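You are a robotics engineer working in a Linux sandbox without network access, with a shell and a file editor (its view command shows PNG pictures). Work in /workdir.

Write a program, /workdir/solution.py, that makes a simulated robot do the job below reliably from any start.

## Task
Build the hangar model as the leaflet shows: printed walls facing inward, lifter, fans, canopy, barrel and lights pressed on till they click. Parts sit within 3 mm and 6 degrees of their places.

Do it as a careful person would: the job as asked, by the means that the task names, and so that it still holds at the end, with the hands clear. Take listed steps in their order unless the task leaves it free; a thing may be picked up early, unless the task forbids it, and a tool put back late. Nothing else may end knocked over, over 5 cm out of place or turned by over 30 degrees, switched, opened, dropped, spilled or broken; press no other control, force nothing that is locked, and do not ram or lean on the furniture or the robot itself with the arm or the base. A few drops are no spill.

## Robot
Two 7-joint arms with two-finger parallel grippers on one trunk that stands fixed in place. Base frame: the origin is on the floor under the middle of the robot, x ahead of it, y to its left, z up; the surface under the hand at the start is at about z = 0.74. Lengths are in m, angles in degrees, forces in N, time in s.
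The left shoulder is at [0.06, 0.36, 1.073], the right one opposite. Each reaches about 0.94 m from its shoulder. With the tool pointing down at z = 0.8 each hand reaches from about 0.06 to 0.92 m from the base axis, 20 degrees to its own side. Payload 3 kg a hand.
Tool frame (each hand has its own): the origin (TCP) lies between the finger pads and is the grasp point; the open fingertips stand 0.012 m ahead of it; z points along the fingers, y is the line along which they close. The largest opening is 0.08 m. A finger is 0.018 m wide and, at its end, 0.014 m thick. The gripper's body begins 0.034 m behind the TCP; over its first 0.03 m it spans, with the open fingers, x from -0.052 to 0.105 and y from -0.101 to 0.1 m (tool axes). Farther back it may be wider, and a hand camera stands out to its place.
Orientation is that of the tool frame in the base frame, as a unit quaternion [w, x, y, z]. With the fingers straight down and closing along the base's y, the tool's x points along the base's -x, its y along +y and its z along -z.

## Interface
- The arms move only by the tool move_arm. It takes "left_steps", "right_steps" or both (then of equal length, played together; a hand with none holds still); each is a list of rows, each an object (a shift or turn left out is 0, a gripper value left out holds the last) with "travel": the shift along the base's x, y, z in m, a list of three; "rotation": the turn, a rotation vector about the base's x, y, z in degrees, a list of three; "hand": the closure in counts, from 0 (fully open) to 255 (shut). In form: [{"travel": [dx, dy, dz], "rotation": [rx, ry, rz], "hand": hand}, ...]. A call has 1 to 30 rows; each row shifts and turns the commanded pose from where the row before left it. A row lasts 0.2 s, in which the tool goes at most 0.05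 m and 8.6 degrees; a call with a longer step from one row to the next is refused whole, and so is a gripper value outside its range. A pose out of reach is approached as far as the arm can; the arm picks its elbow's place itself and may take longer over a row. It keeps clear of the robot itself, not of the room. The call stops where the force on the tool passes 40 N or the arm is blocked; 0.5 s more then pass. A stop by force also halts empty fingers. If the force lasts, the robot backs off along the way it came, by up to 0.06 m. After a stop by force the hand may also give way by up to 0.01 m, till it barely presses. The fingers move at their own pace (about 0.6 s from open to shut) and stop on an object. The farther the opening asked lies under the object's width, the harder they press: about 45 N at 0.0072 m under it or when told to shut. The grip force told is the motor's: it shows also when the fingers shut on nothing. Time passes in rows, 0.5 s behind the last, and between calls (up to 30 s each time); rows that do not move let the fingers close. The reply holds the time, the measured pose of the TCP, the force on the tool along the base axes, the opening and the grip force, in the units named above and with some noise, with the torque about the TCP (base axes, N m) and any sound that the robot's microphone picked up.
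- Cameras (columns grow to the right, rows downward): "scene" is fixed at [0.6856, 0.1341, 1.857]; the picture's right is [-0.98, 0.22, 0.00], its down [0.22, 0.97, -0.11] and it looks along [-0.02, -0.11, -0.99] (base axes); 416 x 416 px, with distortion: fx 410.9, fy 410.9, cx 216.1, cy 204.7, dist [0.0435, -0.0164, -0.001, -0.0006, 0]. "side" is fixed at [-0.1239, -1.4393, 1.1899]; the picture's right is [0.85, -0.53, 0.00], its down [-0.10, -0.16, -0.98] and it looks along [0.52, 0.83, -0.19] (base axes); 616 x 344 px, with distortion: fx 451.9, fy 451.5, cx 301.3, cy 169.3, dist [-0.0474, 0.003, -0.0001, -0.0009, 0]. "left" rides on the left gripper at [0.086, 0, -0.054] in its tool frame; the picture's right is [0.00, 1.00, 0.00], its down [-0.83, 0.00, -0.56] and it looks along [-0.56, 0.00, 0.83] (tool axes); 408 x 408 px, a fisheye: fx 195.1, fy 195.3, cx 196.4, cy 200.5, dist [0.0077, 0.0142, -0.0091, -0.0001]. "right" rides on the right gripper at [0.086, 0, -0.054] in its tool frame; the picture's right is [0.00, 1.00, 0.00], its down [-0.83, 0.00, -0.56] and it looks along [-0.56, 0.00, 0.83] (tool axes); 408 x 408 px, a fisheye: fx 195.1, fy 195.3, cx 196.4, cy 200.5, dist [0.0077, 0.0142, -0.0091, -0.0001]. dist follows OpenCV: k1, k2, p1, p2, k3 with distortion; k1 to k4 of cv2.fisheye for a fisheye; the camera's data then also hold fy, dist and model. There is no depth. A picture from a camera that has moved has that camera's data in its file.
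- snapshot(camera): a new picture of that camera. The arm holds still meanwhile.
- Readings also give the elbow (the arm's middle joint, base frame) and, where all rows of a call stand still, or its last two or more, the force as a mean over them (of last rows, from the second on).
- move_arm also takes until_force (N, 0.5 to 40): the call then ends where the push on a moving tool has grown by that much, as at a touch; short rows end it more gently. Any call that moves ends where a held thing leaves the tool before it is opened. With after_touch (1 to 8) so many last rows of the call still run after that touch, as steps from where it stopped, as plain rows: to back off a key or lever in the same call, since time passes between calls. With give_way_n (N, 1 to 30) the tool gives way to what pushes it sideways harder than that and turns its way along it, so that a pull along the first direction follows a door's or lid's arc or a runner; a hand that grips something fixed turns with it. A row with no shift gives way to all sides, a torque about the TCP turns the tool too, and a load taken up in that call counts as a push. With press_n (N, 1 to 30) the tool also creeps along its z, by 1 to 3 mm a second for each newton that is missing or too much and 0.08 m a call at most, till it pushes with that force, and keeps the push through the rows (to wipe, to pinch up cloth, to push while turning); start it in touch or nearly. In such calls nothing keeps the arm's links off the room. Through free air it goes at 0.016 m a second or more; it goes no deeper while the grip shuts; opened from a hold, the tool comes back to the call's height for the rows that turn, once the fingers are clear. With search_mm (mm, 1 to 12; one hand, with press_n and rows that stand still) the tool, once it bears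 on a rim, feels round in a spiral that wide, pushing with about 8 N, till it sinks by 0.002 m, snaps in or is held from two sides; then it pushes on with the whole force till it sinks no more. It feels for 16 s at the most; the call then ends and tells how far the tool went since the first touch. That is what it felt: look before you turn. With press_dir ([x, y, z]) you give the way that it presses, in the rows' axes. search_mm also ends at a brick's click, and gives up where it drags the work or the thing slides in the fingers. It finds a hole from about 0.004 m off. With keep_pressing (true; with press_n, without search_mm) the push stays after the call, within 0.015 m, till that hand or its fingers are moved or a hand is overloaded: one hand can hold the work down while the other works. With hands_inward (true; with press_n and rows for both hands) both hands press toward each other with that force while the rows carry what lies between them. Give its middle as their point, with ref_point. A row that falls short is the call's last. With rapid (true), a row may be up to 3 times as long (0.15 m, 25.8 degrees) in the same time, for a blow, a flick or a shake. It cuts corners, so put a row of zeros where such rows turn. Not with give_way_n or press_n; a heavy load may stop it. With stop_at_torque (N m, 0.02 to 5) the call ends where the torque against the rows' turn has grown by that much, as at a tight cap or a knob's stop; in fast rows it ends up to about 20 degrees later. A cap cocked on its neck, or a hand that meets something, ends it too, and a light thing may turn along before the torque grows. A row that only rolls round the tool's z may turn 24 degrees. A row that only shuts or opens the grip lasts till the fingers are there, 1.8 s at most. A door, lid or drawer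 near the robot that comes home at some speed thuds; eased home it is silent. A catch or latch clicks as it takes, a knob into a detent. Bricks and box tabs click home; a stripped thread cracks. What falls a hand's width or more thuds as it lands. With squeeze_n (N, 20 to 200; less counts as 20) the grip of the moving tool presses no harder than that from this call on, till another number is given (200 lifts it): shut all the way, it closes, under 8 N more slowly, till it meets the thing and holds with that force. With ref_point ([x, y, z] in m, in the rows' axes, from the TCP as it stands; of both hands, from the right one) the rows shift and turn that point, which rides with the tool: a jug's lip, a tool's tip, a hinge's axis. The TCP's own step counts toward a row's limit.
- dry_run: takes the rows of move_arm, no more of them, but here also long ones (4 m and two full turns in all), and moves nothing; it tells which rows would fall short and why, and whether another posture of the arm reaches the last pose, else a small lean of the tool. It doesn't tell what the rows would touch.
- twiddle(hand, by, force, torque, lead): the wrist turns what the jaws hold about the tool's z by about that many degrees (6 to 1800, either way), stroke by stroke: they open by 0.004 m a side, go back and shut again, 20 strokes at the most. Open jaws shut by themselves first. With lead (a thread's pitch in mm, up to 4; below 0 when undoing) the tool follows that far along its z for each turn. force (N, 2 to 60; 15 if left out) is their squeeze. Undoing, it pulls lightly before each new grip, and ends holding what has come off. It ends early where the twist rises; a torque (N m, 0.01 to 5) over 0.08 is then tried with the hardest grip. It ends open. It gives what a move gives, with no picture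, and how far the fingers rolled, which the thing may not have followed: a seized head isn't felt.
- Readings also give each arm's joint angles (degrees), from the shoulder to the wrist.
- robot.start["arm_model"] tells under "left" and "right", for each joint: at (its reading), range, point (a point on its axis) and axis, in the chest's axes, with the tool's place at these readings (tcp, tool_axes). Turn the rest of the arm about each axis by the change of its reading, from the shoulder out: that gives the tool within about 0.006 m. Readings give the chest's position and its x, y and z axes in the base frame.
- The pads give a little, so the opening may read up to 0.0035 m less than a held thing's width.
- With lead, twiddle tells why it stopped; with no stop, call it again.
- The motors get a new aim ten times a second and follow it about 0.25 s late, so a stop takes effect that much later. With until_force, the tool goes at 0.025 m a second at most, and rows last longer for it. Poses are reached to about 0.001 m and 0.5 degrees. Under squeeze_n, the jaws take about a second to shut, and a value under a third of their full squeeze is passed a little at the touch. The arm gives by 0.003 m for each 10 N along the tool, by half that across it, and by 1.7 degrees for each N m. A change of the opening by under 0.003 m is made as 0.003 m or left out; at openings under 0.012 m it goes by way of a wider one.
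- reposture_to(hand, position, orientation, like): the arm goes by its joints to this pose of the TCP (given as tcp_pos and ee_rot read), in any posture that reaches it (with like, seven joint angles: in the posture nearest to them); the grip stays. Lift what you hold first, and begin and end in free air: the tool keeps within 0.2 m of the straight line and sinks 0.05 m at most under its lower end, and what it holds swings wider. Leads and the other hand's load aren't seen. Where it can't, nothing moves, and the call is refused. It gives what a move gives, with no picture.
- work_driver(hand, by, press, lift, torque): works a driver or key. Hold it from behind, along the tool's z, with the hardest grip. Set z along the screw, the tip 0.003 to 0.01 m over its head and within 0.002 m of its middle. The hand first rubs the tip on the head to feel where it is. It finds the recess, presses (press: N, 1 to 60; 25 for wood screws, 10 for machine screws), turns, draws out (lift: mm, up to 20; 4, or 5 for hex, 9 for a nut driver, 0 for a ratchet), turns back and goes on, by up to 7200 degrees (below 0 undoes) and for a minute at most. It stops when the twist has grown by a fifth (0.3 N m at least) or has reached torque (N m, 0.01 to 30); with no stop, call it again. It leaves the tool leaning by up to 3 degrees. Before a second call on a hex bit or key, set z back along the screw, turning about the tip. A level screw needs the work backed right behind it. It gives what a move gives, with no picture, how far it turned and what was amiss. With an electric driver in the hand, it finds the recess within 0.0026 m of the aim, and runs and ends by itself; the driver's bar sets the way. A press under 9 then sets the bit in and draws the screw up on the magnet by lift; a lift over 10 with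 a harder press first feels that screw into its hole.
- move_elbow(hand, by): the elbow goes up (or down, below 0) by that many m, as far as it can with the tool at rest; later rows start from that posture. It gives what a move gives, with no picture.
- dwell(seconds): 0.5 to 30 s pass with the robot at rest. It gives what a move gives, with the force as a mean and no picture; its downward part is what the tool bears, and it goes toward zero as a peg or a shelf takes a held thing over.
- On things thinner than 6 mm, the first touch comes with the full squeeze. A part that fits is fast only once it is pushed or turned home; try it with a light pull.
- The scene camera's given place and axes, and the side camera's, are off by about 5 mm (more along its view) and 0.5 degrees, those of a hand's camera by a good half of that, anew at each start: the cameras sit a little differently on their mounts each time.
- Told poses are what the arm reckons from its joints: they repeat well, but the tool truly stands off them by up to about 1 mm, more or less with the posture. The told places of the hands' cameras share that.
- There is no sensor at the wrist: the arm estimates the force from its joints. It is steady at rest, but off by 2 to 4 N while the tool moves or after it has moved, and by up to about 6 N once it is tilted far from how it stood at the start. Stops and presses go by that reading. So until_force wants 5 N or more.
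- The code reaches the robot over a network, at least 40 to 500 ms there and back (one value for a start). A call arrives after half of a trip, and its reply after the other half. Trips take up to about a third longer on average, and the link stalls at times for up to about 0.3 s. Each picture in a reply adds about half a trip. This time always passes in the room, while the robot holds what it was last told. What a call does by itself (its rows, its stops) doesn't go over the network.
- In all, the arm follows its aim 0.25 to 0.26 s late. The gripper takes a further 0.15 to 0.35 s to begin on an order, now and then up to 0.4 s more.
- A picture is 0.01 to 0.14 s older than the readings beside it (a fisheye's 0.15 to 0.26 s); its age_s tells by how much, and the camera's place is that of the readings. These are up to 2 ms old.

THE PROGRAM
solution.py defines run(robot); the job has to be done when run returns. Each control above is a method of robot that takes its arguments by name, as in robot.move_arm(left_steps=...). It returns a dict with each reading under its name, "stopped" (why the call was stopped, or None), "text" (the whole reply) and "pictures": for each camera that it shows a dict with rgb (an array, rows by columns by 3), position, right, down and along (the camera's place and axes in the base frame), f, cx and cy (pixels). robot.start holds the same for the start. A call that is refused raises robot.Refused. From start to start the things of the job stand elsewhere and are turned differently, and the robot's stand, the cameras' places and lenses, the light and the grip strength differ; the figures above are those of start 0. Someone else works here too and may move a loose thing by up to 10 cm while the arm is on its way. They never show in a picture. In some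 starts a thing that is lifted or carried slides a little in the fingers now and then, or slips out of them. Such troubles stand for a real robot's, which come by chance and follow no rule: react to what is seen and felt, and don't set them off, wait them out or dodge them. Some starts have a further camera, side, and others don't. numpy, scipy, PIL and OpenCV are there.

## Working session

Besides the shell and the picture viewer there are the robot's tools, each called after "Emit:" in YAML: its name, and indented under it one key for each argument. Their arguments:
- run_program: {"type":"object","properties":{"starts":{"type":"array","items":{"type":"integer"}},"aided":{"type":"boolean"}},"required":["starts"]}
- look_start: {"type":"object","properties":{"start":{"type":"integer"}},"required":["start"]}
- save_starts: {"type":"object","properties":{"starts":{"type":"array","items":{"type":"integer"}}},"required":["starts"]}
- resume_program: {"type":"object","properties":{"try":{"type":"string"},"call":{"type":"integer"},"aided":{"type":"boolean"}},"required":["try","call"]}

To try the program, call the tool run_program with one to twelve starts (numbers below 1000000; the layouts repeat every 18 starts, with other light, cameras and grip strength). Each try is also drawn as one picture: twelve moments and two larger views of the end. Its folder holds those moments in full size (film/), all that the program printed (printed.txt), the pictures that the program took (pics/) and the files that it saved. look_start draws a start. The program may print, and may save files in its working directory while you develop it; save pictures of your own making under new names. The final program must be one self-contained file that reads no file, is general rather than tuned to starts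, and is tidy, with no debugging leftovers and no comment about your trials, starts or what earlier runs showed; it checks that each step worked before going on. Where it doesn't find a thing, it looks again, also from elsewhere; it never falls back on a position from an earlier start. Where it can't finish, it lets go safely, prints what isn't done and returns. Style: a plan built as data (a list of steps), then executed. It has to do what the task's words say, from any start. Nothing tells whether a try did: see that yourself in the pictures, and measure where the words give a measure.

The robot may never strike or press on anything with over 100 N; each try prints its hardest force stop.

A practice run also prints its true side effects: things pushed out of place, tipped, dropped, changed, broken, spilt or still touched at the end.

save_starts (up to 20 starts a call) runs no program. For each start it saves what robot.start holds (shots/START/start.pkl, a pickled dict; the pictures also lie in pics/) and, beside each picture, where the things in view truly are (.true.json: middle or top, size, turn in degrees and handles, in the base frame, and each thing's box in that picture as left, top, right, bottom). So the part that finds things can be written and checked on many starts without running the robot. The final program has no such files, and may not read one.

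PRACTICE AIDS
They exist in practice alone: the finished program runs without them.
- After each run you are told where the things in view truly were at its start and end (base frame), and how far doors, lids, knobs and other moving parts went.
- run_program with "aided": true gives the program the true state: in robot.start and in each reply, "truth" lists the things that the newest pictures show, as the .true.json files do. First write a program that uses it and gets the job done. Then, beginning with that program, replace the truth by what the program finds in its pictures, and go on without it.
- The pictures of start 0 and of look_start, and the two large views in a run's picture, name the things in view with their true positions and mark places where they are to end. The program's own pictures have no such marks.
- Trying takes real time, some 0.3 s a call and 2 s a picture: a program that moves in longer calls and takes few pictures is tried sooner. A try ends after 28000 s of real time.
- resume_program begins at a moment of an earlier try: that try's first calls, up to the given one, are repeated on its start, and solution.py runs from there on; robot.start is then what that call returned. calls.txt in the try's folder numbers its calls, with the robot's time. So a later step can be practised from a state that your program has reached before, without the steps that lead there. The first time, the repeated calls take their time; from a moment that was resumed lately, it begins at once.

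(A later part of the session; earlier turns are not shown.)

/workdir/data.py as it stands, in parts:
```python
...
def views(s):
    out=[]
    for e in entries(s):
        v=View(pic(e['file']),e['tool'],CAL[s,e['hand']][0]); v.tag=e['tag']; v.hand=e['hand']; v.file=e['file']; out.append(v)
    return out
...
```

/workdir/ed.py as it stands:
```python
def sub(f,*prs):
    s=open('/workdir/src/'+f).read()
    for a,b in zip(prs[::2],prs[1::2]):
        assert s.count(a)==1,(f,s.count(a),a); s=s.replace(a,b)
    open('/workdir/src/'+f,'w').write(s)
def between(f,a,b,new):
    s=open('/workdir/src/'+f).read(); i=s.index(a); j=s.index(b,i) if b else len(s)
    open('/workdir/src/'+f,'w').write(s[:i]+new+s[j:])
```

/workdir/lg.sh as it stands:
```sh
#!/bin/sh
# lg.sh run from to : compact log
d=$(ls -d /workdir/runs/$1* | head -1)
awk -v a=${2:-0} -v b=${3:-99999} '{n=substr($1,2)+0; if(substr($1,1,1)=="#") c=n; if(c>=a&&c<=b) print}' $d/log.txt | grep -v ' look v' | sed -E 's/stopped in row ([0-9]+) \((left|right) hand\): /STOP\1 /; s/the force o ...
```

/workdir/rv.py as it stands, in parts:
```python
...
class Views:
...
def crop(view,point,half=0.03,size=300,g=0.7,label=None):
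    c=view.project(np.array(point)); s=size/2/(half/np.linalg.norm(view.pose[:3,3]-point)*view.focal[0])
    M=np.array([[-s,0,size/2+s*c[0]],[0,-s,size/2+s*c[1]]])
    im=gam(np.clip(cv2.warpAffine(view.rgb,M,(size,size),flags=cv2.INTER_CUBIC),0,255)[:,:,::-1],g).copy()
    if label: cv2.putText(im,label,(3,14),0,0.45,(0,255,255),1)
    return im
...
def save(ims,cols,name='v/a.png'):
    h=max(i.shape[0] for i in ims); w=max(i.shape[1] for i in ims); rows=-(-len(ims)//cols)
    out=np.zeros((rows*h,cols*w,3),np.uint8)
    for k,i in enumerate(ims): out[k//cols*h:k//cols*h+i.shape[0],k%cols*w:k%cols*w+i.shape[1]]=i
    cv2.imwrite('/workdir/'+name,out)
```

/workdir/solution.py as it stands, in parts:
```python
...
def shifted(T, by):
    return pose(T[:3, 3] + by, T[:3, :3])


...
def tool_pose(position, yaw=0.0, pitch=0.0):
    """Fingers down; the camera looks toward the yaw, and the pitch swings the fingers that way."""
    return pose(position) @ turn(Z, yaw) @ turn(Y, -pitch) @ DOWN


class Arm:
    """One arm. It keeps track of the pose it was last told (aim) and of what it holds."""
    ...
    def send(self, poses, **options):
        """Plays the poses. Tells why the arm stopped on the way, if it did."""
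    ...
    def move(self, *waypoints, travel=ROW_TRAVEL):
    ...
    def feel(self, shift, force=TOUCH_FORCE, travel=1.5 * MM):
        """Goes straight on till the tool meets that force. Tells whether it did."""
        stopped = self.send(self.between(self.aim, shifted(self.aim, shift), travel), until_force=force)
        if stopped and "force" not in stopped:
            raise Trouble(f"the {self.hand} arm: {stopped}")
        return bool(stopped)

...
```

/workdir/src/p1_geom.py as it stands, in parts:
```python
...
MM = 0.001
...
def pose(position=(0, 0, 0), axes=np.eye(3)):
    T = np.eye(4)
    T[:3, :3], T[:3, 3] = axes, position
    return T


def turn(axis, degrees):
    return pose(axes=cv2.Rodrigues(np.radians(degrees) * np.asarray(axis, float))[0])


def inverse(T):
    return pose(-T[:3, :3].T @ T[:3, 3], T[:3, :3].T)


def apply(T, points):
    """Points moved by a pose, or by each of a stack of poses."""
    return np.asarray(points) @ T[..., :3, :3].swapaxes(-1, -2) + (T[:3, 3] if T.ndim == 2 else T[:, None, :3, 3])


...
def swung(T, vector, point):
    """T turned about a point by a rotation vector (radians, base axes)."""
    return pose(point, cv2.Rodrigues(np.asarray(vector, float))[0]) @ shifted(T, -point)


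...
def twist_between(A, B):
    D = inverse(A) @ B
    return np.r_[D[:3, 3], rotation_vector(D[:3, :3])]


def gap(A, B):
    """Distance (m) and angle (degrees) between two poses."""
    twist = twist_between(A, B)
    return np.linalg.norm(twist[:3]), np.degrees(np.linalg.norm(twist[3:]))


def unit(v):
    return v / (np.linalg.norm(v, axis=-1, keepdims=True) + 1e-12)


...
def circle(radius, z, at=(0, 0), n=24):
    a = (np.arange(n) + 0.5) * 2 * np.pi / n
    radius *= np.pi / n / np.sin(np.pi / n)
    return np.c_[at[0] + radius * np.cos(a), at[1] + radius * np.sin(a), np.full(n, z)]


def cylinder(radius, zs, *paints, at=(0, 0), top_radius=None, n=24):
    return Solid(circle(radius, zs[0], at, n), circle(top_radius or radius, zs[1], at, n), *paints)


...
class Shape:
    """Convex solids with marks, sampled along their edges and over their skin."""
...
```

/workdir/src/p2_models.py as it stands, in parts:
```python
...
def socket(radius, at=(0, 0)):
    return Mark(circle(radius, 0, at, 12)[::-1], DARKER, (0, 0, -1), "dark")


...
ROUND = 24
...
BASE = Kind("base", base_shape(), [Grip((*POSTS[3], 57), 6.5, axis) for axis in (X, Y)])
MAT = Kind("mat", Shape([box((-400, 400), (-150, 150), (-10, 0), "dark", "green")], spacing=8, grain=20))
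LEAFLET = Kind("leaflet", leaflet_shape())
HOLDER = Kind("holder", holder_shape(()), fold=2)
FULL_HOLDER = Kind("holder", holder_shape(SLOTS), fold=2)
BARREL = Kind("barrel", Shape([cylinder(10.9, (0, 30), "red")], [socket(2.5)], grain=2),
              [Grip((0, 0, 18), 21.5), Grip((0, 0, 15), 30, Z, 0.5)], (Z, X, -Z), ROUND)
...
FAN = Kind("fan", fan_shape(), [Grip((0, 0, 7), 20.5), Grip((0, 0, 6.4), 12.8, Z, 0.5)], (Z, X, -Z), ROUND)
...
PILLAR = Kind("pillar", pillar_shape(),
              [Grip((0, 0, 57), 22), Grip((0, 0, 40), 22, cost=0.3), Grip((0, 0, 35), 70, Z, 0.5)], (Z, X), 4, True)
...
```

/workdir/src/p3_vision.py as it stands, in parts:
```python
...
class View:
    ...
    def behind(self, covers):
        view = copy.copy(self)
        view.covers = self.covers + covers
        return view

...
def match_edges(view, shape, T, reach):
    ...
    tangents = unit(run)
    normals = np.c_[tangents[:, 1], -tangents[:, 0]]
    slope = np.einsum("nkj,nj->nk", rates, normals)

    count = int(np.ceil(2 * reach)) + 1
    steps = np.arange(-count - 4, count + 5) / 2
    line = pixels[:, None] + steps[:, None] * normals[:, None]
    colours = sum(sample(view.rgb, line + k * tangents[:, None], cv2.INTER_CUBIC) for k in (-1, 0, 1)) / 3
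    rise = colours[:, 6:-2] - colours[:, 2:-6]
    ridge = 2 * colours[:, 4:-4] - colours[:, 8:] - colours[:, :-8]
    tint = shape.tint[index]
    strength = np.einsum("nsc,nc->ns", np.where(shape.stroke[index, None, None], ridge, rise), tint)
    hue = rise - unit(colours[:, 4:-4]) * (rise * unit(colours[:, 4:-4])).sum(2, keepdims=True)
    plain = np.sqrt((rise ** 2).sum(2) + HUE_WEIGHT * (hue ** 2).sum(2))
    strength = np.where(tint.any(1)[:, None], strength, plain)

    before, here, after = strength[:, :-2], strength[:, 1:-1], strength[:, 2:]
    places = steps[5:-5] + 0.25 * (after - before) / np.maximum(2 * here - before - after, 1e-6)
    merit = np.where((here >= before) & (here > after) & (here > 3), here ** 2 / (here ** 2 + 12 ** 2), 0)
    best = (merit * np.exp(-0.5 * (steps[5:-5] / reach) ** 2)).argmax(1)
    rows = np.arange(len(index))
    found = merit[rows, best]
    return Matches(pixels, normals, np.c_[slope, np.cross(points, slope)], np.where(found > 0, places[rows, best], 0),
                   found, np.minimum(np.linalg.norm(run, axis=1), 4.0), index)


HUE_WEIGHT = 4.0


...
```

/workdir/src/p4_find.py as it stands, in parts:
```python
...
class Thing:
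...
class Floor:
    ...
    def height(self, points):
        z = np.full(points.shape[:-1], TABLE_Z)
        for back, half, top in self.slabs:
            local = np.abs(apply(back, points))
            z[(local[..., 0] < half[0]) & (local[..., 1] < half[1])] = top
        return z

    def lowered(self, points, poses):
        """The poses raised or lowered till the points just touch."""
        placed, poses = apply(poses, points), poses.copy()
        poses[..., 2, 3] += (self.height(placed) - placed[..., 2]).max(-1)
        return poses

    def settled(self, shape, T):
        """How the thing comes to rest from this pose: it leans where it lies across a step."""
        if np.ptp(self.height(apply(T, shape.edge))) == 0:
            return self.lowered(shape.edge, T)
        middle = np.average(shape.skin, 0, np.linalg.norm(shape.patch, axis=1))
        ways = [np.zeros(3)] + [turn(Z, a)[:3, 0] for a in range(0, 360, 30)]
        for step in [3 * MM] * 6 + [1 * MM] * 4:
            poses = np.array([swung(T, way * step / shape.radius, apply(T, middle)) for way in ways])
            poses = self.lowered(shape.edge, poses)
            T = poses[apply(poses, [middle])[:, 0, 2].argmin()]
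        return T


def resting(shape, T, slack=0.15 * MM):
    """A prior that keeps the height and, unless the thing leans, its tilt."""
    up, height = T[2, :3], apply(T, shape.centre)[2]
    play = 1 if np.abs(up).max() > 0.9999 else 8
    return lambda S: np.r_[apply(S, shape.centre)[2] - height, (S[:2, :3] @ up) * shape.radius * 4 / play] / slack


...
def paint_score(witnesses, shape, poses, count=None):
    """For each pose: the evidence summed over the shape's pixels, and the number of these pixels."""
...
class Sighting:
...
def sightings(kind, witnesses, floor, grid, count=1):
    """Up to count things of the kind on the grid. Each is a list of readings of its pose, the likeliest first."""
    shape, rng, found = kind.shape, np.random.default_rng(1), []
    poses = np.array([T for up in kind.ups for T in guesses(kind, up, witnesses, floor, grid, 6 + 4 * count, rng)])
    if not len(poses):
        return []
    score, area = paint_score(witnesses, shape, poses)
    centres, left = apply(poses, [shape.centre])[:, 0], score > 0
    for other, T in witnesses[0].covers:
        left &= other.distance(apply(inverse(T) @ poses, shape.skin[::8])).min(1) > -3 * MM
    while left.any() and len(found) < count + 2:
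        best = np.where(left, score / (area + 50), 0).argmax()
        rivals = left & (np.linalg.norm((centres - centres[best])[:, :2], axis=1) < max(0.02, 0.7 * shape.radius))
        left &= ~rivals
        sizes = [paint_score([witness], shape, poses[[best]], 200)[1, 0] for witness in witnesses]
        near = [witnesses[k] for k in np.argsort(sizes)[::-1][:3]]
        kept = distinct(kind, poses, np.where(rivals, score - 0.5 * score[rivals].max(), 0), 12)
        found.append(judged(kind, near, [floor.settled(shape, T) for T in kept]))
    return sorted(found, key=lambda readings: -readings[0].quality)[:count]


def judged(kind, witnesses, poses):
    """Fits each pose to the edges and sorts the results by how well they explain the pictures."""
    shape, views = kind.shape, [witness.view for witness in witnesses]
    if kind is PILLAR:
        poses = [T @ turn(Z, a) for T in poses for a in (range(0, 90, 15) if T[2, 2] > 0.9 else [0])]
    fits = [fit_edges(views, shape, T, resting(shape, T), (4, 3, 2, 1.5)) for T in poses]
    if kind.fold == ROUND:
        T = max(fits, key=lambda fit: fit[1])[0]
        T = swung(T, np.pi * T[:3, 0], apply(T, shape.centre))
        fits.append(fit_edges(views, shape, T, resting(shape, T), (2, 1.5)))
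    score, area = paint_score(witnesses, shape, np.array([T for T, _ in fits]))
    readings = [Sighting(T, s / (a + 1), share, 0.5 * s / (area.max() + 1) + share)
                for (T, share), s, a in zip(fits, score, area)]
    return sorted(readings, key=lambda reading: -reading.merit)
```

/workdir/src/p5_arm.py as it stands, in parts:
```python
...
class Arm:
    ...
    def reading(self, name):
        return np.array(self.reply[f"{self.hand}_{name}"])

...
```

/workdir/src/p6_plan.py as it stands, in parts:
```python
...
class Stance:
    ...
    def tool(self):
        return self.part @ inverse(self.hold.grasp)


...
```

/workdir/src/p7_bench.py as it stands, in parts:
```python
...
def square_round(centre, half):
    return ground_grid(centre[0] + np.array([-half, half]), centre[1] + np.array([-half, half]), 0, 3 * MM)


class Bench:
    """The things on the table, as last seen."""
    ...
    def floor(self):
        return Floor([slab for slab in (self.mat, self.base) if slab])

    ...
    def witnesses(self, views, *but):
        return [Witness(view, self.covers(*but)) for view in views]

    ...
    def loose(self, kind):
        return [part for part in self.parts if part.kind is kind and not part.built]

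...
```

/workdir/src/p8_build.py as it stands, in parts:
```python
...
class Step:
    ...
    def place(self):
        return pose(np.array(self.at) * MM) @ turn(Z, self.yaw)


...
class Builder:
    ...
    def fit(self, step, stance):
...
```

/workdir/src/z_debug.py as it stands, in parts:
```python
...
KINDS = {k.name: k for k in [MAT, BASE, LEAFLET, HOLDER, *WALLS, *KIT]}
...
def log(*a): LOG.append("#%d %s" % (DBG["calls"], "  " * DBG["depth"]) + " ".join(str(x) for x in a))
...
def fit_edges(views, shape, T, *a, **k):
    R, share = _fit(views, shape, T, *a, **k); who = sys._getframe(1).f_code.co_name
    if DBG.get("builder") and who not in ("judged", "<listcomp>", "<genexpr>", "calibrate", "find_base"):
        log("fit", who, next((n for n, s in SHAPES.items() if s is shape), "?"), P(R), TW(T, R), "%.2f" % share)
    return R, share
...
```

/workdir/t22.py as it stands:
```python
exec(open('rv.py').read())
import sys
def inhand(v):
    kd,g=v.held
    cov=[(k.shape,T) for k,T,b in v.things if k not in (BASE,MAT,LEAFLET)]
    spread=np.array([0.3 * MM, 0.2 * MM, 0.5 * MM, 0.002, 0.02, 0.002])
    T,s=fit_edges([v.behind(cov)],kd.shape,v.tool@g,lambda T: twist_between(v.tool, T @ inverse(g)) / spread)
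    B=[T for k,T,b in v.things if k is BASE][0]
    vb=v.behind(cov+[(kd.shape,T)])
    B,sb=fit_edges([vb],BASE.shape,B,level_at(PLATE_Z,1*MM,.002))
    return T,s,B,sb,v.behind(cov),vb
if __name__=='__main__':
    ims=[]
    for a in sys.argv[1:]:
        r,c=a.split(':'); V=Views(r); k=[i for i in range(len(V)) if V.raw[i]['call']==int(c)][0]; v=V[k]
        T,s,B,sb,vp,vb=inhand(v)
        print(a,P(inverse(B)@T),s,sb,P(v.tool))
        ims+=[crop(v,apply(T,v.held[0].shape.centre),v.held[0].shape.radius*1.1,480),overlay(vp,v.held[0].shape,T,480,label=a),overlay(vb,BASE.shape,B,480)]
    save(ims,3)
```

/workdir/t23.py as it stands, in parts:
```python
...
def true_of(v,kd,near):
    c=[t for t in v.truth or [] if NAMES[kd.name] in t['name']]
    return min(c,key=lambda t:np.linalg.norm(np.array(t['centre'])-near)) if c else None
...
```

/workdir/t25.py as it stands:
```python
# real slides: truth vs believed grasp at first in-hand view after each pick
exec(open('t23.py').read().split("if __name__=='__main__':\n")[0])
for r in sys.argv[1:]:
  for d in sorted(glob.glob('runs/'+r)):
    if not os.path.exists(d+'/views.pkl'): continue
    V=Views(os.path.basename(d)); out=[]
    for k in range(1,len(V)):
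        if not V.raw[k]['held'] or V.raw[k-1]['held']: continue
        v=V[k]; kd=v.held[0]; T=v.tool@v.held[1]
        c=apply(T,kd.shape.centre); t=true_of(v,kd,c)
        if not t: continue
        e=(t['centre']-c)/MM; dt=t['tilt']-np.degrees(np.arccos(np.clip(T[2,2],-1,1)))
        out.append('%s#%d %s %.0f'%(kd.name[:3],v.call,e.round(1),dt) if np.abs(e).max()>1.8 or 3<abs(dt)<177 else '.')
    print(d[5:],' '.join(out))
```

```bash
cd /workdir; cat > t27.py <<'E'
exec(open('t23.py').read().split("if __name__=='__main__':\n")[0])
res={}
for pat in sys.argv[1:]:
  for d in sorted(glob.glob('runs/'+pat)):
    if not os.path.exists(d+'/views.pkl'): continue
    V=Views(os.path.basename(d))
    for k in range(2,len(V)-1):
        if V.raw[k]['tag']!='sight' or V.raw[k-1]['tag']!='resting_pose' or V.raw[k+1]['tag']!='sight': continue
        hover,low,v=V[k-2],V[k-1],V[k+1]; kd,g=V.raw[k]['held']; sh=kd.shape
        T,s,B,sb,vp,_=inhand(v)
        t=true_of(v,kd,apply(T,sh.centre)); tb=[t for t in v.truth if 'base' in t['name']]
        if not t or not tb or t['tilt']>90: continue
        eb=(B[:3,3]-tb[0]['centre'])*(1,1,0)+Z*(B[2,3]-.766)
        err=lambda G: ((apply(v.tool@G,sh.centre)-t['centre']-eb)@v.tool[:3,0])/MM
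        T0=low.tool@g
        cov=[(k2.shape,S) for k2,S,b in low.things if k2 not in (BASE,MAT,LEAFLET) and np.linalg.norm(apply(S,k2.shape.centre)-apply(T0,sh.centre))>.005]
        def pri(T0,hs):
            r=resting(sh,T0); return lambda S: r(S)*(0.15/hs,1,1)
        T1,_=fit_edges([hover.behind(cov),low.behind(cov)],sh,T0,pri(T0,0.5))
        g1=inverse(low.tool)@T1
        def ih(g,f):
            spread=np.array([0.3 * MM*f, 0.2 * MM, 0.5 * MM*f, 0.002, 0.02*f, 0.002])
            return inverse(v.tool)@fit_edges([vp],sh,v.tool@g,lambda T: twist_between(v.tool, T @ inverse(g)) / spread)[0]
        res.setdefault(kd.name,[]).append([err(g),err(g1),err(inverse(v.tool)@T),err(ih(g,1)),err(ih(g,.3)),err(ih(g1,1)),err(ih(g1,.3))])
print('            single stereo chain  s+ih1 s+ih.3 st+ih1 st+ih.3')
for k,a in res.items(): print('%-8s'%k[:8],len(a),np.mean(a,0).round(2),np.std(a,0).round(2))
a=np.vstack(list(res.values())); print('rms',np.sqrt((a**2).mean(0)).round(2))
E
python3 t27.py '009*' '010*' '011*' '012*' '013*'
```

```text
            single stereo chain  s+ih1 s+ih.3 st+ih1 st+ih.3
barrel   6 [-0.29 -0.64 -0.6  -0.44 -0.29 -0.81 -0.68] [1.04 0.97 0.95 0.88 1.02 0.93 0.96]
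lifter   11 [0.29 0.51 0.04 0.07 0.27 0.21 0.49] [0.3  0.3  0.26 0.28 0.34 0.28 0.31]
fan      14 [ 0.06 -0.04 -0.02 -0.05  0.05 -0.17 -0.06] [0.51 0.32 0.56 0.52 0.5  0.35 0.33]
canopy   5 [-0.43 -0.06 -0.56 -0.53 -0.46 -0.19 -0.11] [0.45 0.35 0.43 0.45 0.45 0.33 0.34]
rms [0.64 0.62 0.65 0.6  0.63 0.61 0.63]
```

```bash
cd /workdir && ./lg.sh 013_start5 105 126 | cut -c1-130; python3 t22.py 013_start5:116 013_start11:86
```

```text
#105 . l 30 [ 89.81 -465.58 -187.19] -> [ 480.7 -128.9 815.7] F [0.8, 1.3, 1.7] op38.0 
#106 . l 3 [ 0. 0. -14.4] -> [ 480.3 -128.4 801.4] F [2.2, 2.0, 1.0] op38.0 
#107 fit resting_pose barrel (480.6 -126.3 739.8 y-41.4 t0.0) [1.19 -0.09 -0.02 | 0.01 0.00 2.36] 0.71
#108 . l 8 [ 0.79 -0.89 -37.02] uf=10 -> [ 481. -129. 764.2] F [0.4, 0.9, 2.1] op38.0 
#109 . l 4 [-0.44 2.66 -2.91] -> [ 480.9 -127.2 761.6] F [0.6, -0.1, 1.3] op38.0 
#110 fit resting_pose barrel (480.5 -126.3 739.7 y-47.5 t0.1) [-0.04 -0.06 -0.09 | 0.00 0.02 -3.73] 0.64
#111 . l 4 [0. 0. 0.] hand=255 -> [ 480.9 -127.2 761.6] F [0.7, 0.0, 1.4] op21.8 
#112 . l 6 [ 0. 0. 25.] -> [ 480.8 -126.7 786.6] F [1.4, 1.2, -1.8] op21.8 
#112 fit barrel(-50, 20, 0) left(782.9 60.3 787.0 y90.1 t0.0) c1.8 op38
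#113 . l 20 [302.81 183.14 31. ] -> [783.4 55.5 817.3] F [2.0, 1.9, 0.4] op21.8 
#114 fit sight_load barrel (783.4 55.4 794.9 y-89.7 t1.8) [0.92 0.01 -0.49 | -0.00 -1.66 -0.00] 0.70
#114 fit sight_load barrel (783.4 55.0 794.6 y-89.7 t1.9) [1.29 0.01 2.23 | -0.00 -1.75 -0.00] 0.72
#114 fit sight_load barrel (783.4 56.0 788.4 y-89.7 t1.7) [0.35 -0.03 -0.98 | -0.00 -1.51 0.00] 0.17
#114 fit sight_load barrel (783.4 56.7 786.9 y-89.7 t1.1) [-0.35 0.02 0.50 | -0.00 1.28 -0.00] 0.20
#114 fit sight base (763.1 9.8 766.2 y-90.0 t0.0) [0.49 0.07 0.72 | 0.01 -0.07 -0.11] 0.61
#115 . l 5 [ 0.16 -0.23 -13.86] -> [783.4 55.9 803.7] F [2.2, 1.9, 1.7] op21.8 
#116 fit sight_load barrel (783.4 56.1 781.1 y-90.0 t0.8) [0.37 0.00 -0.20 | 0.01 -0.67 -0.00] 0.70
#116 fit sight_load barrel (783.4 55.7 780.8 y-90.0 t0.8) [0.74 -0.00 2.47 | 0.01 -0.66 0.00] 0.69
#116 fit sight_load barrel (783.4 56.1 774.7 y-90.0 t1.3) [0.33 -0.01 -0.61 | -0.00 -1.17 -0.00] 0.21
#116 fit sight_load barrel (783.4 56.6 773.0 y-90.0 t0.9) [-0.15 -0.01 0.73 | 0.00 1.04 0.00] 0.17
#116 fit sight base (762.7 10.0 766.2 y-90.1 t0.1) [-0.19 -0.33 0.02 | -0.11 0.06 -0.02] 0.58
#117 . l 3 [-0.61 3.92 -2.44] -> [783.6 59.2 801. ] F [1.9, 1.5, 1.5] op21.8 
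#118 . l 3 [-0.57 0.43 -0.74] -> [782.6 59.7 800.9] F [2.7, 1.0, 1.0] op21.8 
#119 . l 21 [ 0. 0. -20.15] uf=8 -> [783.1 59.8 796. ] F [3.2, 1.9, 2.2] op21.6 STOP11 force
#120 . l 10 [0. 0. 0.] press_n=10 search_mm=3  -> [782.5 57.8 792.3] F [2.5, 1.7, 2.7] op21.6 STOP10 sank
#121 . l 12 [ 0. 0. -11.55] uf=8 -> [782.6 57.8 792.3] F [2.6, 1.7, 2.0] op21.6 STOP6 force
#122 . l 30 [ 0. 0. -29.03] uf=30 -> [783. 57.1 787.8] F [1.1, 1.9, 4.4] op21.6 snap STOP23 force
#122 let_go left 0.0375
#123 . l 4 [0. 0. 0.] hand=135 -> [783. 57.1 787.9] F [1.4, 1.7, 1.9] op37.6 
#124 . l 7 [ 0. 0. 48.] -> [781.9 57.7 834.9] F [0.7, 1.2, 0.6] op37.6 
#125 shows barrel(782.8 60.0 766.2 y-90.1 t0.1) [v44]
#125 fit shows barrel (782.9 60.2 766.0 y-90.1 t0.1) [-0.19 0.07 -0.16 | 0.00 -0.07 0.00] 0.55
#125 = True 0.0s
#125 STEP 1 lifter(27, -24, 0) clock 297
#125 study lifter(626.2 -246.5 749.9 y17.0 t0.0)
#126 . r 4 [0. 0. 0.] hand=0 -> [ 391.2 -341.3 1002.8] F [-0.9, 1.3, -1.3] op80.0 
013_start5:116 (-46.1 20.6 14.9 y0.1 t0.8) 0.7006688475327872 0.5824891390426958 (783.4 55.9 803.7 y90.0 t178.5)
013_start11:86 (-50.9 17.6 14.4 y179.8 t0.3) 0.8893448334014699 0.7425038363021116 (680.8 10.4 801.3 y-89.8 t178.7)
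```

View /workdir/v/a.png

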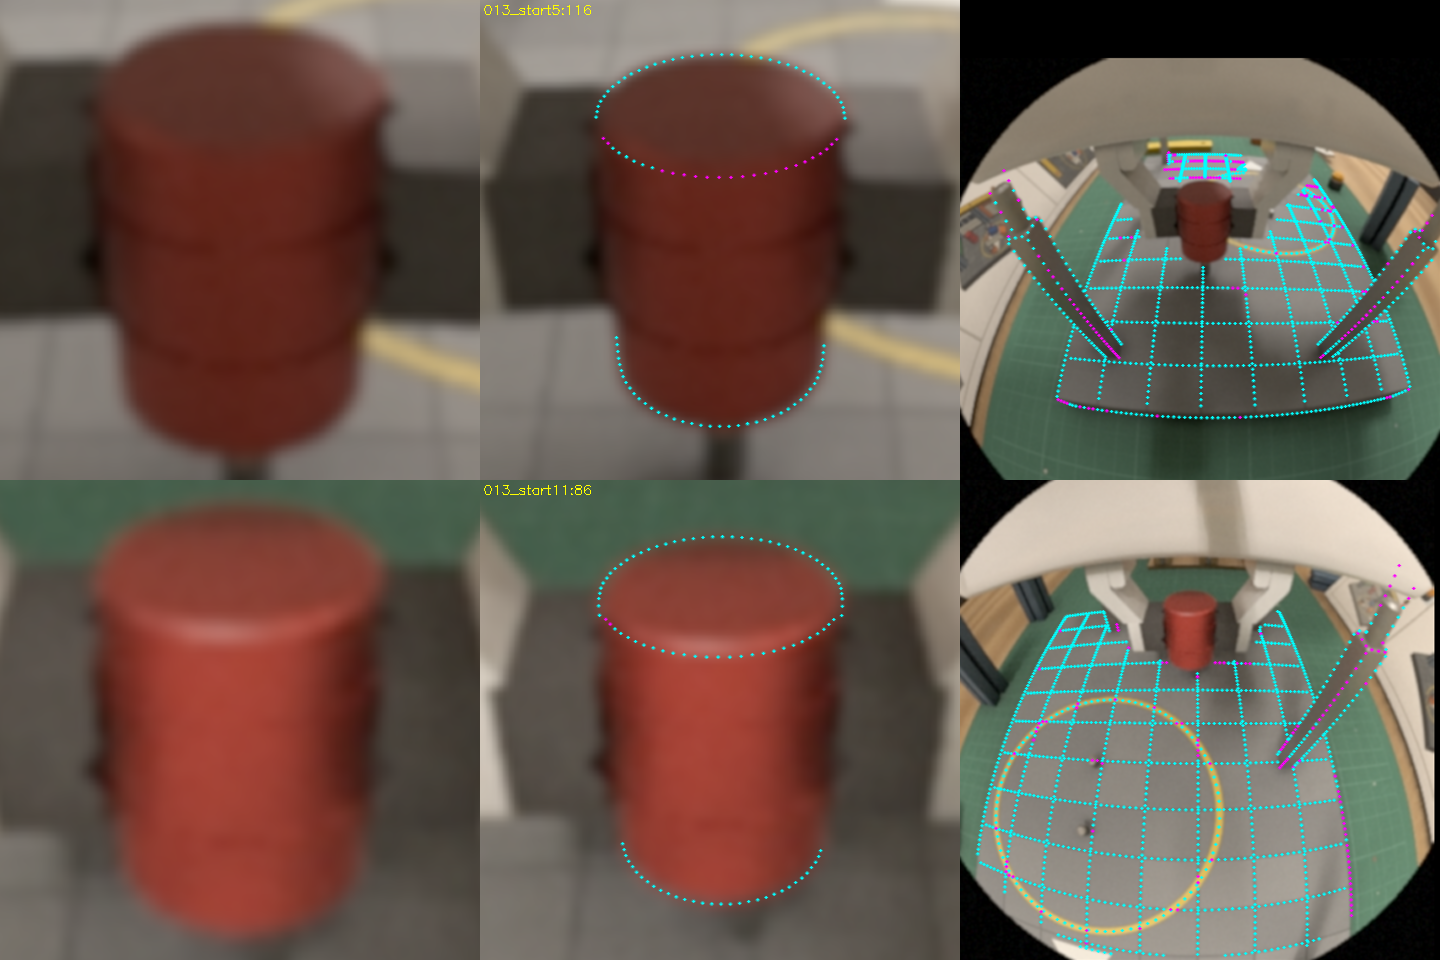

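```bash
cd /workdir && cp src/p3_vision.py /tmp/p3.bak && python3 - <<'E'
from ed import *
sub('p3_vision.py','''    rise = colours[:, 6:-2]''','''    level = colours.mean(1, keepdims=True) + 1
    colours = (np.maximum(colours, 0) / level) ** GAMMA * level / GAMMA
    rise = colours[:, 6:-2]''','HUE_WEIGHT = 4.0','HUE_WEIGHT = 4.0\nGAMMA = float(os.environ["G"])')
E
for g in 1.6 2.2; do G=$g python3 t27.py '009*' '010*' '011*' '012*' '013*'; done; cp /tmp/p3.bak src/p3_vision.py
```

```text
            single stereo chain  s+ih1 s+ih.3 st+ih1 st+ih.3
barrel   6 [-0.29 -0.32 -0.48 -0.4  -0.29 -0.5  -0.39] [1.03 0.52 0.78 0.82 1.02 0.51 0.5 ]
lifter   11 [ 0.3   0.11 -0.27 -0.2   0.26 -0.32  0.06] [0.3  0.32 0.3  0.3  0.34 0.35 0.34]
fan      14 [ 0.12  0.12  0.03 -0.    0.11 -0.01  0.1 ] [0.49 0.41 0.53 0.49 0.48 0.44 0.41]
canopy   5 [-0.42  0.17 -0.52 -0.49 -0.44  0.04  0.12] [0.43 0.28 0.4  0.42 0.44 0.27 0.28]
rms [0.63 0.43 0.6  0.58 0.62 0.49 0.43]
            single stereo chain  s+ih1 s+ih.3 st+ih1 st+ih.3
barrel   6 [-0.28 -0.03 -0.39 -0.3  -0.27 -0.23 -0.1 ] [1.02 0.35 0.67 0.73 1.   0.27 0.32]
lifter   11 [ 0.3  -0.22 -0.41 -0.28  0.26 -0.69 -0.3 ] [0.3  0.41 0.3  0.31 0.34 0.43 0.43]
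fan      14 [0.12 0.21 0.02 0.01 0.12 0.07 0.19] [0.5  0.47 0.52 0.51 0.48 0.53 0.47]
canopy   5 [-0.44  0.34 -0.52 -0.5  -0.45  0.2   0.29] [0.43 0.25 0.39 0.41 0.45 0.27 0.26]
rms [0.63 0.46 0.58 0.56 0.62 0.59 0.48]
```

```bash
cd /workdir; python3 - <<'E'
exec(open('/workdir/rv.py').read())
ims=[]
V=Views('013_start10')
for k in (46,47,49): v=V[k]; ims.append(crop(v,apply(v.tool,(0,-0.025*(k==49),0)),0.035,360)); print([ (t['tilt'],apply(inverse(v.tool),t['centre'])/MM) for t in v.truth if 'barrel' in t['name']])
v=V[49]; ims.append(crop(v,apply(v.tool,(0,0.04,0)),0.025,360))
save(ims,4)
for r in ('013_start10','013_start8','013_start3'):
  V=Views(r); print(r,[(d['call'],d['hand'][0],*np.int32(np.array(t['centre'])*1000).tolist(),t['tilt']) for d in V.raw for t in d['truth'] or [] if 'barrel' in t['name'] and not d['held'] and t['centre'][2]>.785])
E
```

```text
[(179, array([ 0.112 , -0.3968, -0.0017]))]
[(178, array([ 0.9644, -7.8215, -0.8687]))]
[(178, array([  0.4806, -29.503 ,  -0.6325]))]
013_start10 [(159, 'r', 662, -48, 926, 178), (162, 'r', 413, -68, 805, 177), (164, 'r', 493, -223, 805, 178), (166, 'r', 498, -119, 805, 178), (168, 'r', 673, -67, 925, 178), (172, 'l', 386, -358, 1002, 178), (174, 'l', 386, -358, 1002, 178), (176, 'l', 386, -358, 1002, 178), (178, 'l', 386, -358, 1002, 178), (182, 'r', 616, -262, 928, 178), (184, 'r', 804, -291, 929, 178), (186, 'r', 793, -517, 928, 178), (188, 'r', 600, -522, 928, 178), (190, 'r', 674, -68, 925, 178), (194, 'l', 387, -359, 1002, 178), (196, 'l', 387, -359, 1002, 178), (198, 'l', 387, -359, 1002, 178), (200, 'l', 387, -359, 1002, 178), (202, 'l', 387, -359, 1002, 178), (204, 'l', 387, -359, 1002, 178)]
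013_start8 [(130, 'l', 652, -47, 932, 177), (134, 'r', 388, 331, 1002, 178), (136, 'r', 388, 331, 1002, 178), (138, 'r', 388, 331, 1002, 178), (141, 'l', 652, -47, 932, 178), (144, 'l', 496, -18, 932, 178), (146, 'l', 526, 257, 932, 178), (148, 'l', 727, 456, 932, 178), (150, 'l', 861, 273, 956, 165), (152, 'l', 718, 238, 932, 178), (154, 'l', 683, 46, 932, 178), (158, 'r', 390, 309, 1002, 178), (160, 'r', 390, 309, 1002, 178)]
013_start3 [(361, 'r', 706, 9, 932, 175), (364, 'r', 629, -406, 813, 176), (366, 'r', 492, -521, 836, 165), (368, 'r', 658, -499, 813, 176), (370, 'r', 697, 27, 932, 176)]
```

View /workdir/v/a.png

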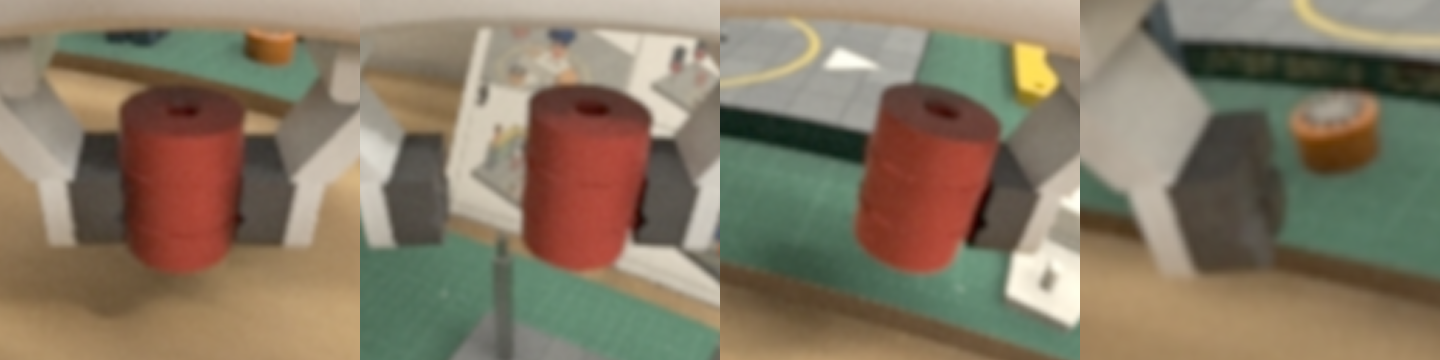

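```bash
cd /workdir && python3 - <<'E'
from ed import *
sub('p3_vision.py','''    rise = colours[:, 6:-2]''','''    level = np.abs(colours).mean(1, keepdims=True) + 1
    colours = colours ** 2 / (2 * level)  # In linear light a blurred edge is steepest at its true place.
    rise = colours[:, 6:-2]''',
'''    merit = np.where((here >= before) & (here > after) & (here > 3), here ** 2 / (here ** 2 + 12 ** 2), 0)
''','''    faint = 4 + 0.045 * np.linalg.norm(level, axis=2)
    merit = np.where((here >= before) & (here > after) & (here > 3), here ** 2 / (here ** 2 + faint ** 2), 0)
''')
between('p4_find.py','    def settled(','\n\ndef resting','''    def rests(self, shape, T):
        """How the thing may lie at about this pose: level or, across a step, leaning."""
        ground = self.height(apply(T, shape.edge))
        found = [self.lowered(shape.edge, T)]
        if np.ptp(ground) == 0:
            return found
        middle = np.average(shape.skin, 0, np.linalg.norm(shape.patch, axis=1))
        outward = unit(shape.edge[ground < ground.max()].mean(0) - shape.edge[ground == ground.max()].mean(0))
        ways = [np.zeros(3)] + [turn(Z, a)[:3, 0] for a in range(0, 360, 30)]
        for weight in (middle, middle + outward * 0.15 * shape.radius):
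            T = found[0]
            for step in [3 * MM] * 6 + [1 * MM] * 4:
                poses = np.array([swung(T, way * step / shape.radius, apply(T, middle)) for way in ways])
                poses = self.lowered(shape.edge, poses)
                T = poses[apply(poses, [weight])[:, 0, 2].argmin()]
            if all(gap(T, other)[1] > 2 for other in found):
                found.append(T)
        return found
''')
sub('p4_find.py','[floor.settled(shape, T) for T in kept]','[rest for T in kept for rest in floor.rests(shape, T)]')
between('p4_find.py','def judged(',None,'''def socket_evidence(views, T):
    """How strongly the views show a hole in the middle of a round part's underside; below 0 where it is blank."""
    total = 0.0
    for view in views:
        facing = unit(T[:3, 3] - view.pose[:3, 3]) @ T[:3, 2]
        hole, rim = (view.colours(apply(T, np.vstack([circle(r, 0, n=12) for r in radii]) * MM)).sum(1)
                     for radii in ((0.8, 1.8), (4.5, 5.5)))
        if facing > 0.25 and len(hole) == len(rim) == 24:
            total += facing * min(1 - np.percentile(hole, 20) / np.median(rim) - 0.1, 0.1)
    return total


def judged(kind, witnesses, poses):
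    """Fits each pose to the edges and sorts the results by how well they explain the pictures."""
    shape, views = kind.shape, [witness.view for witness in witnesses]

    def reverse(T):
        return swung(T, np.pi * T[:3, 0], apply(T, shape.centre))

    if kind is PILLAR:
        poses = [T @ turn(Z, a) for T in poses for a in (range(0, 90, 15) if T[2, 2] > 0.9 else [0])]
    fits = [fit_edges(views, shape, T, resting(shape, T), (4, 3, 2, 1.5)) for T in poses]
    if kind is BARREL:
        fits = [(max(T, reverse(T), key=lambda S: socket_evidence(views, S)), share) for T, share in fits]
    elif kind.fold == ROUND:
        T = reverse(max(fits, key=lambda fit: fit[1])[0])
        fits.append(fit_edges(views, shape, T, resting(shape, T), (2, 1.5)))
    score, area = paint_score(witnesses, shape, np.array([T for T, _ in fits]))
    readings = [Sighting(T, s / (a + 1), share, 0.5 * s / (area.max() + 1) + share)
                for (T, share), s, a in zip(fits, score, area)]
    return sorted(readings, key=lambda reading: -reading.merit)
''')
sub('p2_models.py','Shape([cylinder(10.9, (0, 30), "red")], [socket(2.5)], grain=2)','Shape([cylinder(10.9, (0, 30), "red")], grain=2)')
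E
cat data.py; cat t17.py; cat tt.py
```

```text
from dev import *
STARTS=[0,2,3,4,6,8,9,10,11,13,14,15]
def entries(s):
    d=f'/workdir/runs/008_start{s}'; log=json.load(open(d+'/log.json'))
    fs=[f for f in sorted(glob.glob(d+'/pics/*.png')) if ('left' in f or 'right' in f) and '000_' not in f][2:]
    assert len(fs)==len(log),(len(fs),len(log))
    for e,f in zip(log,fs): e['file']=f; e['tool']=np.array(e['tool']); e['aim']=np.array(e['aim'])
    return log
import pickle,tt
CAL=pickle.load(open('/workdir/v/cal.pkl','rb'))
def views(s):
    out=[]
    for e in entries(s):
        v=View(pic(e['file']),e['tool'],CAL[s,e['hand']][0]); v.tag=e['tag']; v.hand=e['hand']; v.file=e['file']; out.append(v)
    return out
def truths(s):
    out={}
    for e in entries(s):
        for t in e['truth'] or []:
            if 'centre' in t: out[(t['name'],)+tuple(t['centre'])]=t
    return list(out.values())
NAMES={'grooved pillar':PILLAR,'door wall panel':DOOR_WALL,'pipe wall panel':PIPE_WALL,'window wall panel':WINDOW_WALL,'corner rail':RAIL,'warning light':LIGHT,'lifter hull':HULL,'cockpit canopy':CANOPY,'fuel barrel':BARREL,'lift fan':FAN,'slotted wall holder':HOLDER}
from t13 import *
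class FakeRobot:
    start=pickle.load(open('shots/0/start.pkl','rb'))
    def snapshot(self,camera): return self.start
def show(t):
    if t.cost==np.inf: return 'NONE'
    a=t.pick.arm; f=lambda s:'%.0f/%.0f'%tuple(a.posture(s.tool)[1:3])
    return '%s %.1f[%s>%s]'%(a.hand[0],t.cost,f(t.pick),f(t.place))
if __name__=='__main__':
 arms=[Arm(FakeRobot(),h) for h in HANDS]
 for s in map(int,sys.argv[1:]):
    vs,base,mat,cov=setup(s); tr=truths(s); b=Bench(base.pose); t0=time.time()
    b.find_missing([v for v in vs if v.tag=='survey']+[v for v in vs if v.tag=='cal'][::2])
    out=[f'{s} {time.time()-t0:.0f}s miss {[k.name for k in b.missing()]} mat {((b.mat.pose-base.pose)[:2,3]/MM).round(1)} leaf {((b.leaflet.pose-base.pose)[:2,3]/MM).round()}']
    for p in b.parts:
        d,ti,ya,t=err(p.kind,p.pose,tr)
        if d>3 or abs(ti)>8 or abs(ya)>8: out.append('!!%s %.0fmm t%.0f(%d) y%.0f'%(p.kind.name,d,ti,t['tilt'],ya))
    pickle.dump([(t.kind.name,t.pose) for t in b.things()],open(f'v/bench{s}.pkl','wb'))
    print(*out,flush=True)
import json,glob,sys
def truth(s):
    out={}
    for f in glob.glob(f'shots/{s}/pics/*.true.json'):
        for t in json.load(open(f))['things']:
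            key=(t['name'],tuple(t.get('centre',t.get('top'))))
            out[key]=t
    return list(out.values())
if __name__=='__main__':
    import collections
    by=collections.defaultdict(list)
    for s in range(18):
        for t in truth(s): by[t['name']].append((s,t))
    for n,l in by.items():
        print('==',n,len(l),set(tuple(t['size']) for s,t in l), set(k for s,t in l for k in t))
        if 'wall panel' in n and 'door' not in n: 
            print([t['yaw'] for s,t in l]); continue
        print(' | '.join(f"{s}:{t['centre'][0]:.3f},{t['centre'][1]:.3f},{t['centre'][2]:.3f} y{t['yaw']:.0f}"+(f" T{t['tilt']}" if t['tilt'] else '') for s,t in l))
```

```bash
cd /workdir && cat > t28.py <<'E'
# regression: locate on logged study triples vs truth
exec(open('t23.py').read().split("if __name__=='__main__':\n")[0])
import re,time
def bench_of(v):
    b=Bench([T for k,T,_ in v.things if k is BASE][0])
    for k,T,bu in v.things:
        t=Thing(k,T.copy(),bu)
        if k is MAT: b.mat=t
        elif k is LEAFLET: b.leaflet=t
        elif k is HOLDER: b.holder=t
        elif k is not BASE: b.parts.append(t)
    return b
if __name__=='__main__':
 for pat in sys.argv[1:]:
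  for d in sorted(glob.glob('runs/'+pat)):
    if not os.path.exists(d+'/views.pkl'): continue
    V=Views(os.path.basename(d)); out=[]; seen=set()
    for m in re.finditer(r'locate (\w+)\((\S+) (\S+) (\S+) .*\[v(\d+) v(\d+) v(\d+)\] 0.04',open(d+'/log.txt').read()):
        kd=KINDS[m[1]]; p=np.float64(m.groups()[1:4])*MM; vs=[V[int(k)] for k in m.groups()[4:]]
        key=(m[1],*np.int32(p[:2]*40))
        if key in seen: continue
        seen.add(key)
        b=bench_of(vs[0]); part=min(b.loose(kd),key=lambda t:np.linalg.norm(t.pose[:3,3]-p)); t0=time.time()
        f=sightings(kd,b.witnesses(vs,part),b.floor,square_round(part.centre,.04))
        if not f: out.append(m[1][:3]+' none'); continue
        s=f[0][0]; t=true_of(vs[0],kd,part.centre)
        if not t: continue
        out.append('%s v%s e%.1f t%.0f/%d p%.2f s%.2f'%(m[1][:3],m[5],np.linalg.norm(apply(s.pose,kd.shape.centre)-t['centre'])/MM,np.degrees(np.arccos(np.clip(s.pose[2,2],-1,1))),t['tilt'],s.paint,s.edges)+(' h%.2f/%.2f'%(socket_evidence(vs,s.pose),socket_evidence(vs,swung(s.pose,np.pi*s.pose[:3,0],apply(s.pose,kd.shape.centre)))) if kd in (BARREL,FAN) else '')+(' %.0fs'%(time.time()-t0) if time.time()-t0>3 else ''))
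    print(d[5:],' | '.join(out),flush=True)
E
python3 t28.py '011*' '012*' '013*'
```

```text
011_start1 can v0 e0.3 t0/0 p0.81 s0.81 | pil v12 e0.5 t0/0 p0.79 s0.74 | pil v19 e0.7 t0/0 p0.75 s0.66 | pil v26 e0.7 t0/0 p0.78 s0.71 | pil v33 e0.7 t0/0 p0.80 s0.72
012_start1 pil v0 e0.8 t0/0 p0.79 s0.73 | pil v5 e1.1 t0/0 p0.62 s0.75 | rai v32 e0.4 t0/0 p0.87 s0.85 | lig v39 e0.3 t0/0 p0.63 s0.62 | lig v46 e0.3 t0/0 p0.62 s0.62
013_start10 bar v31 e0.2 t90/90 p0.85 s0.84 h0.08/0.00 | bar none | bar v73 e0.6 t0/0 p0.71 s0.76 h0.00/-0.22
013_start11 bar v19 e1.0 t90/90 p0.83 s0.69 h0.00/-0.06 | bar v25 e0.2 t0/0 p0.79 s0.62 h0.00/-0.23 | lif v33 e0.8 t14/13 p0.76 s0.64 | fan v41 e0.4 t0/0 p0.46 s0.53 h0.00/-1.20 | fan v49 e0.6 t0/0 p0.55 s0.63 h0.00/-1.40 | can v57 e0.7 t0/0 p0.84 s0.66
013_start13 bar v19 e1.5 t0/0 p0.84 s0.83 h0.00/-0.23 | bar v25 e0.4 t0/0 p0.77 s0.79 h0.00/-0.22 | lif v33 e0.8 t0/0 p0.77 s0.73
013_start14 bar v19 e0.4 t91/90 p0.84 s0.87 h0.05/-0.06 | bar v25 e0.7 t0/0 p0.80 s0.79 h0.00/-0.25 | lif v33 e0.4 t10/10 p0.72 s0.74 | fan v41 e0.6 t0/0 p0.50 s0.70 h0.00/-1.42 | fan v49 e2.0 t90/85 p0.70 s0.57 h0.05/0.00 | fan v55 e1.1 t90/85 p0.69 s0.65 h0.06/0.00 | fan v61 e0.4 t0/0 p0.50 s0.54 h0.00/-1.01 | can v69 e0.5 t0/0 p0.81 s0.78
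013_start17 bar v19 e0.3 t90/90 p0.81 s0.81 h0.00/-0.03 | bar v25 e0.8 t0/0 p0.77 s0.77 h0.00/-0.23 | lif v33 e0.8 t0/0 p0.80 s0.66 | fan v42 e1.2 t0/0 p0.55 s0.71 h0.00/-1.75 | fan v50 e1.0 t0/0 p0.54 s0.71 h0.00/-1.59 | can v58 e1.1 t90/90 p0.53 s0.79 | can v64 e0.9 t0/0 p0.75 s0.83
013_start3 bar v31 e0.1 t180/180 p0.69 s0.87 h0.25/0.00 | bar v61 e0.4 t180/180 p0.60 s0.88 h0.22/0.00 | bar v95 e0.8 t180/180 p0.77 s0.58 h0.25/0.00 | bar v105 e0.7 t180/180 p0.80 s0.69 h0.26/0.00
013_start4 bar v31 e0.4 t0/0 p0.82 s0.77 h0.00/-0.22 | lif v39 e0.9 t0/0 p0.78 s0.70 | fan v102 e0.5 t0/0 p0.52 s0.62 h0.00/-1.01 | fan v119 e0.4 t90/85 p0.51 s0.56 h0.06/-0.11 | fan v125 e0.7 t0/0 p0.50 s0.51 h0.00/-0.95 | can v133 e0.3 t0/0 p0.80 s0.80
013_start5 bar v31 e0.4 t0/0 p0.84 s0.85 h0.00/-0.23 | bar v37 e0.6 t0/0 p0.76 s0.76 h0.00/-0.24 | lif v45 e0.9 t0/0 p0.78 s0.74 | fan v65 e0.5 t0/0 p0.52 s0.70 h0.00/-1.56 | fan v77 e8.2 t0/1 p0.09 s0.23 h0.00/-0.50 | fan v81 e0.4 t0/0 p0.52 s0.69 h0.00/-1.28
013_start8 bar v19 e0.6 t90/90 p0.87 s0.86 h0.05/0.00 | bar none | bar v74 e0.5 t90/90 p0.84 s0.82 h0.05/0.00 | bar v80 e0.5 t180/180 p0.71 s0.88 h0.25/0.00
```

```bash
cd /workdir && cat src/p[1-5]*.py > solution.py && cat >> solution.py <<'E'
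def run(robot):
    np.set_printoptions(precision=1, suppress=True, linewidth=200)
    arm = Arm(robot, "right"); other = Arm(robot, "left"); other.move(other.home)
    out = open("out.txt", "w")
    for pos, yaw in (((0.64, -0.076, 0.93), 90), ((0.68, -0.05, 0.93), 180), ((0.6, -0.05, 0.93), 15), ((0.74, -0.02, 0.93), 90)):
        goal = tool_pose(pos, yaw)
        for name, up, n, still, gain in (("A", 5, 3, 1, 0), ("B", 5, 3, 1, 0.8), ("C", 10, 3, 1, 0.8), ("D", 5, 5, 0, 0.8), ("E", 5, 3, 5, 0.8)):
            arm.move(shifted(goal, (0.003, -0.002, 0.012))); arm.move(goal, travel=3 * MM)
            ms = [(goal - arm.tool)[:2, 3] / MM]
            for k in range(4):
                aim = shifted(arm.aim, np.r_[gain * ms[-1] * MM, 0])
                top = shifted(aim, Z * up * MM)
                arm.send([top, top] + [shifted(aim, Z * up * MM * (1 - (j + 1) / n)) for j in range(n)] + [aim] * still)
                ms.append((goal - arm.tool)[:2, 3] / MM)
            arm.feel(-Z * 3 * MM, 10, 1 * MM); ms.append((goal - arm.tool)[:2, 3] / MM)
            print(name, *ms, file=out)
        print(file=out)
E
```

```text
(no output)
```

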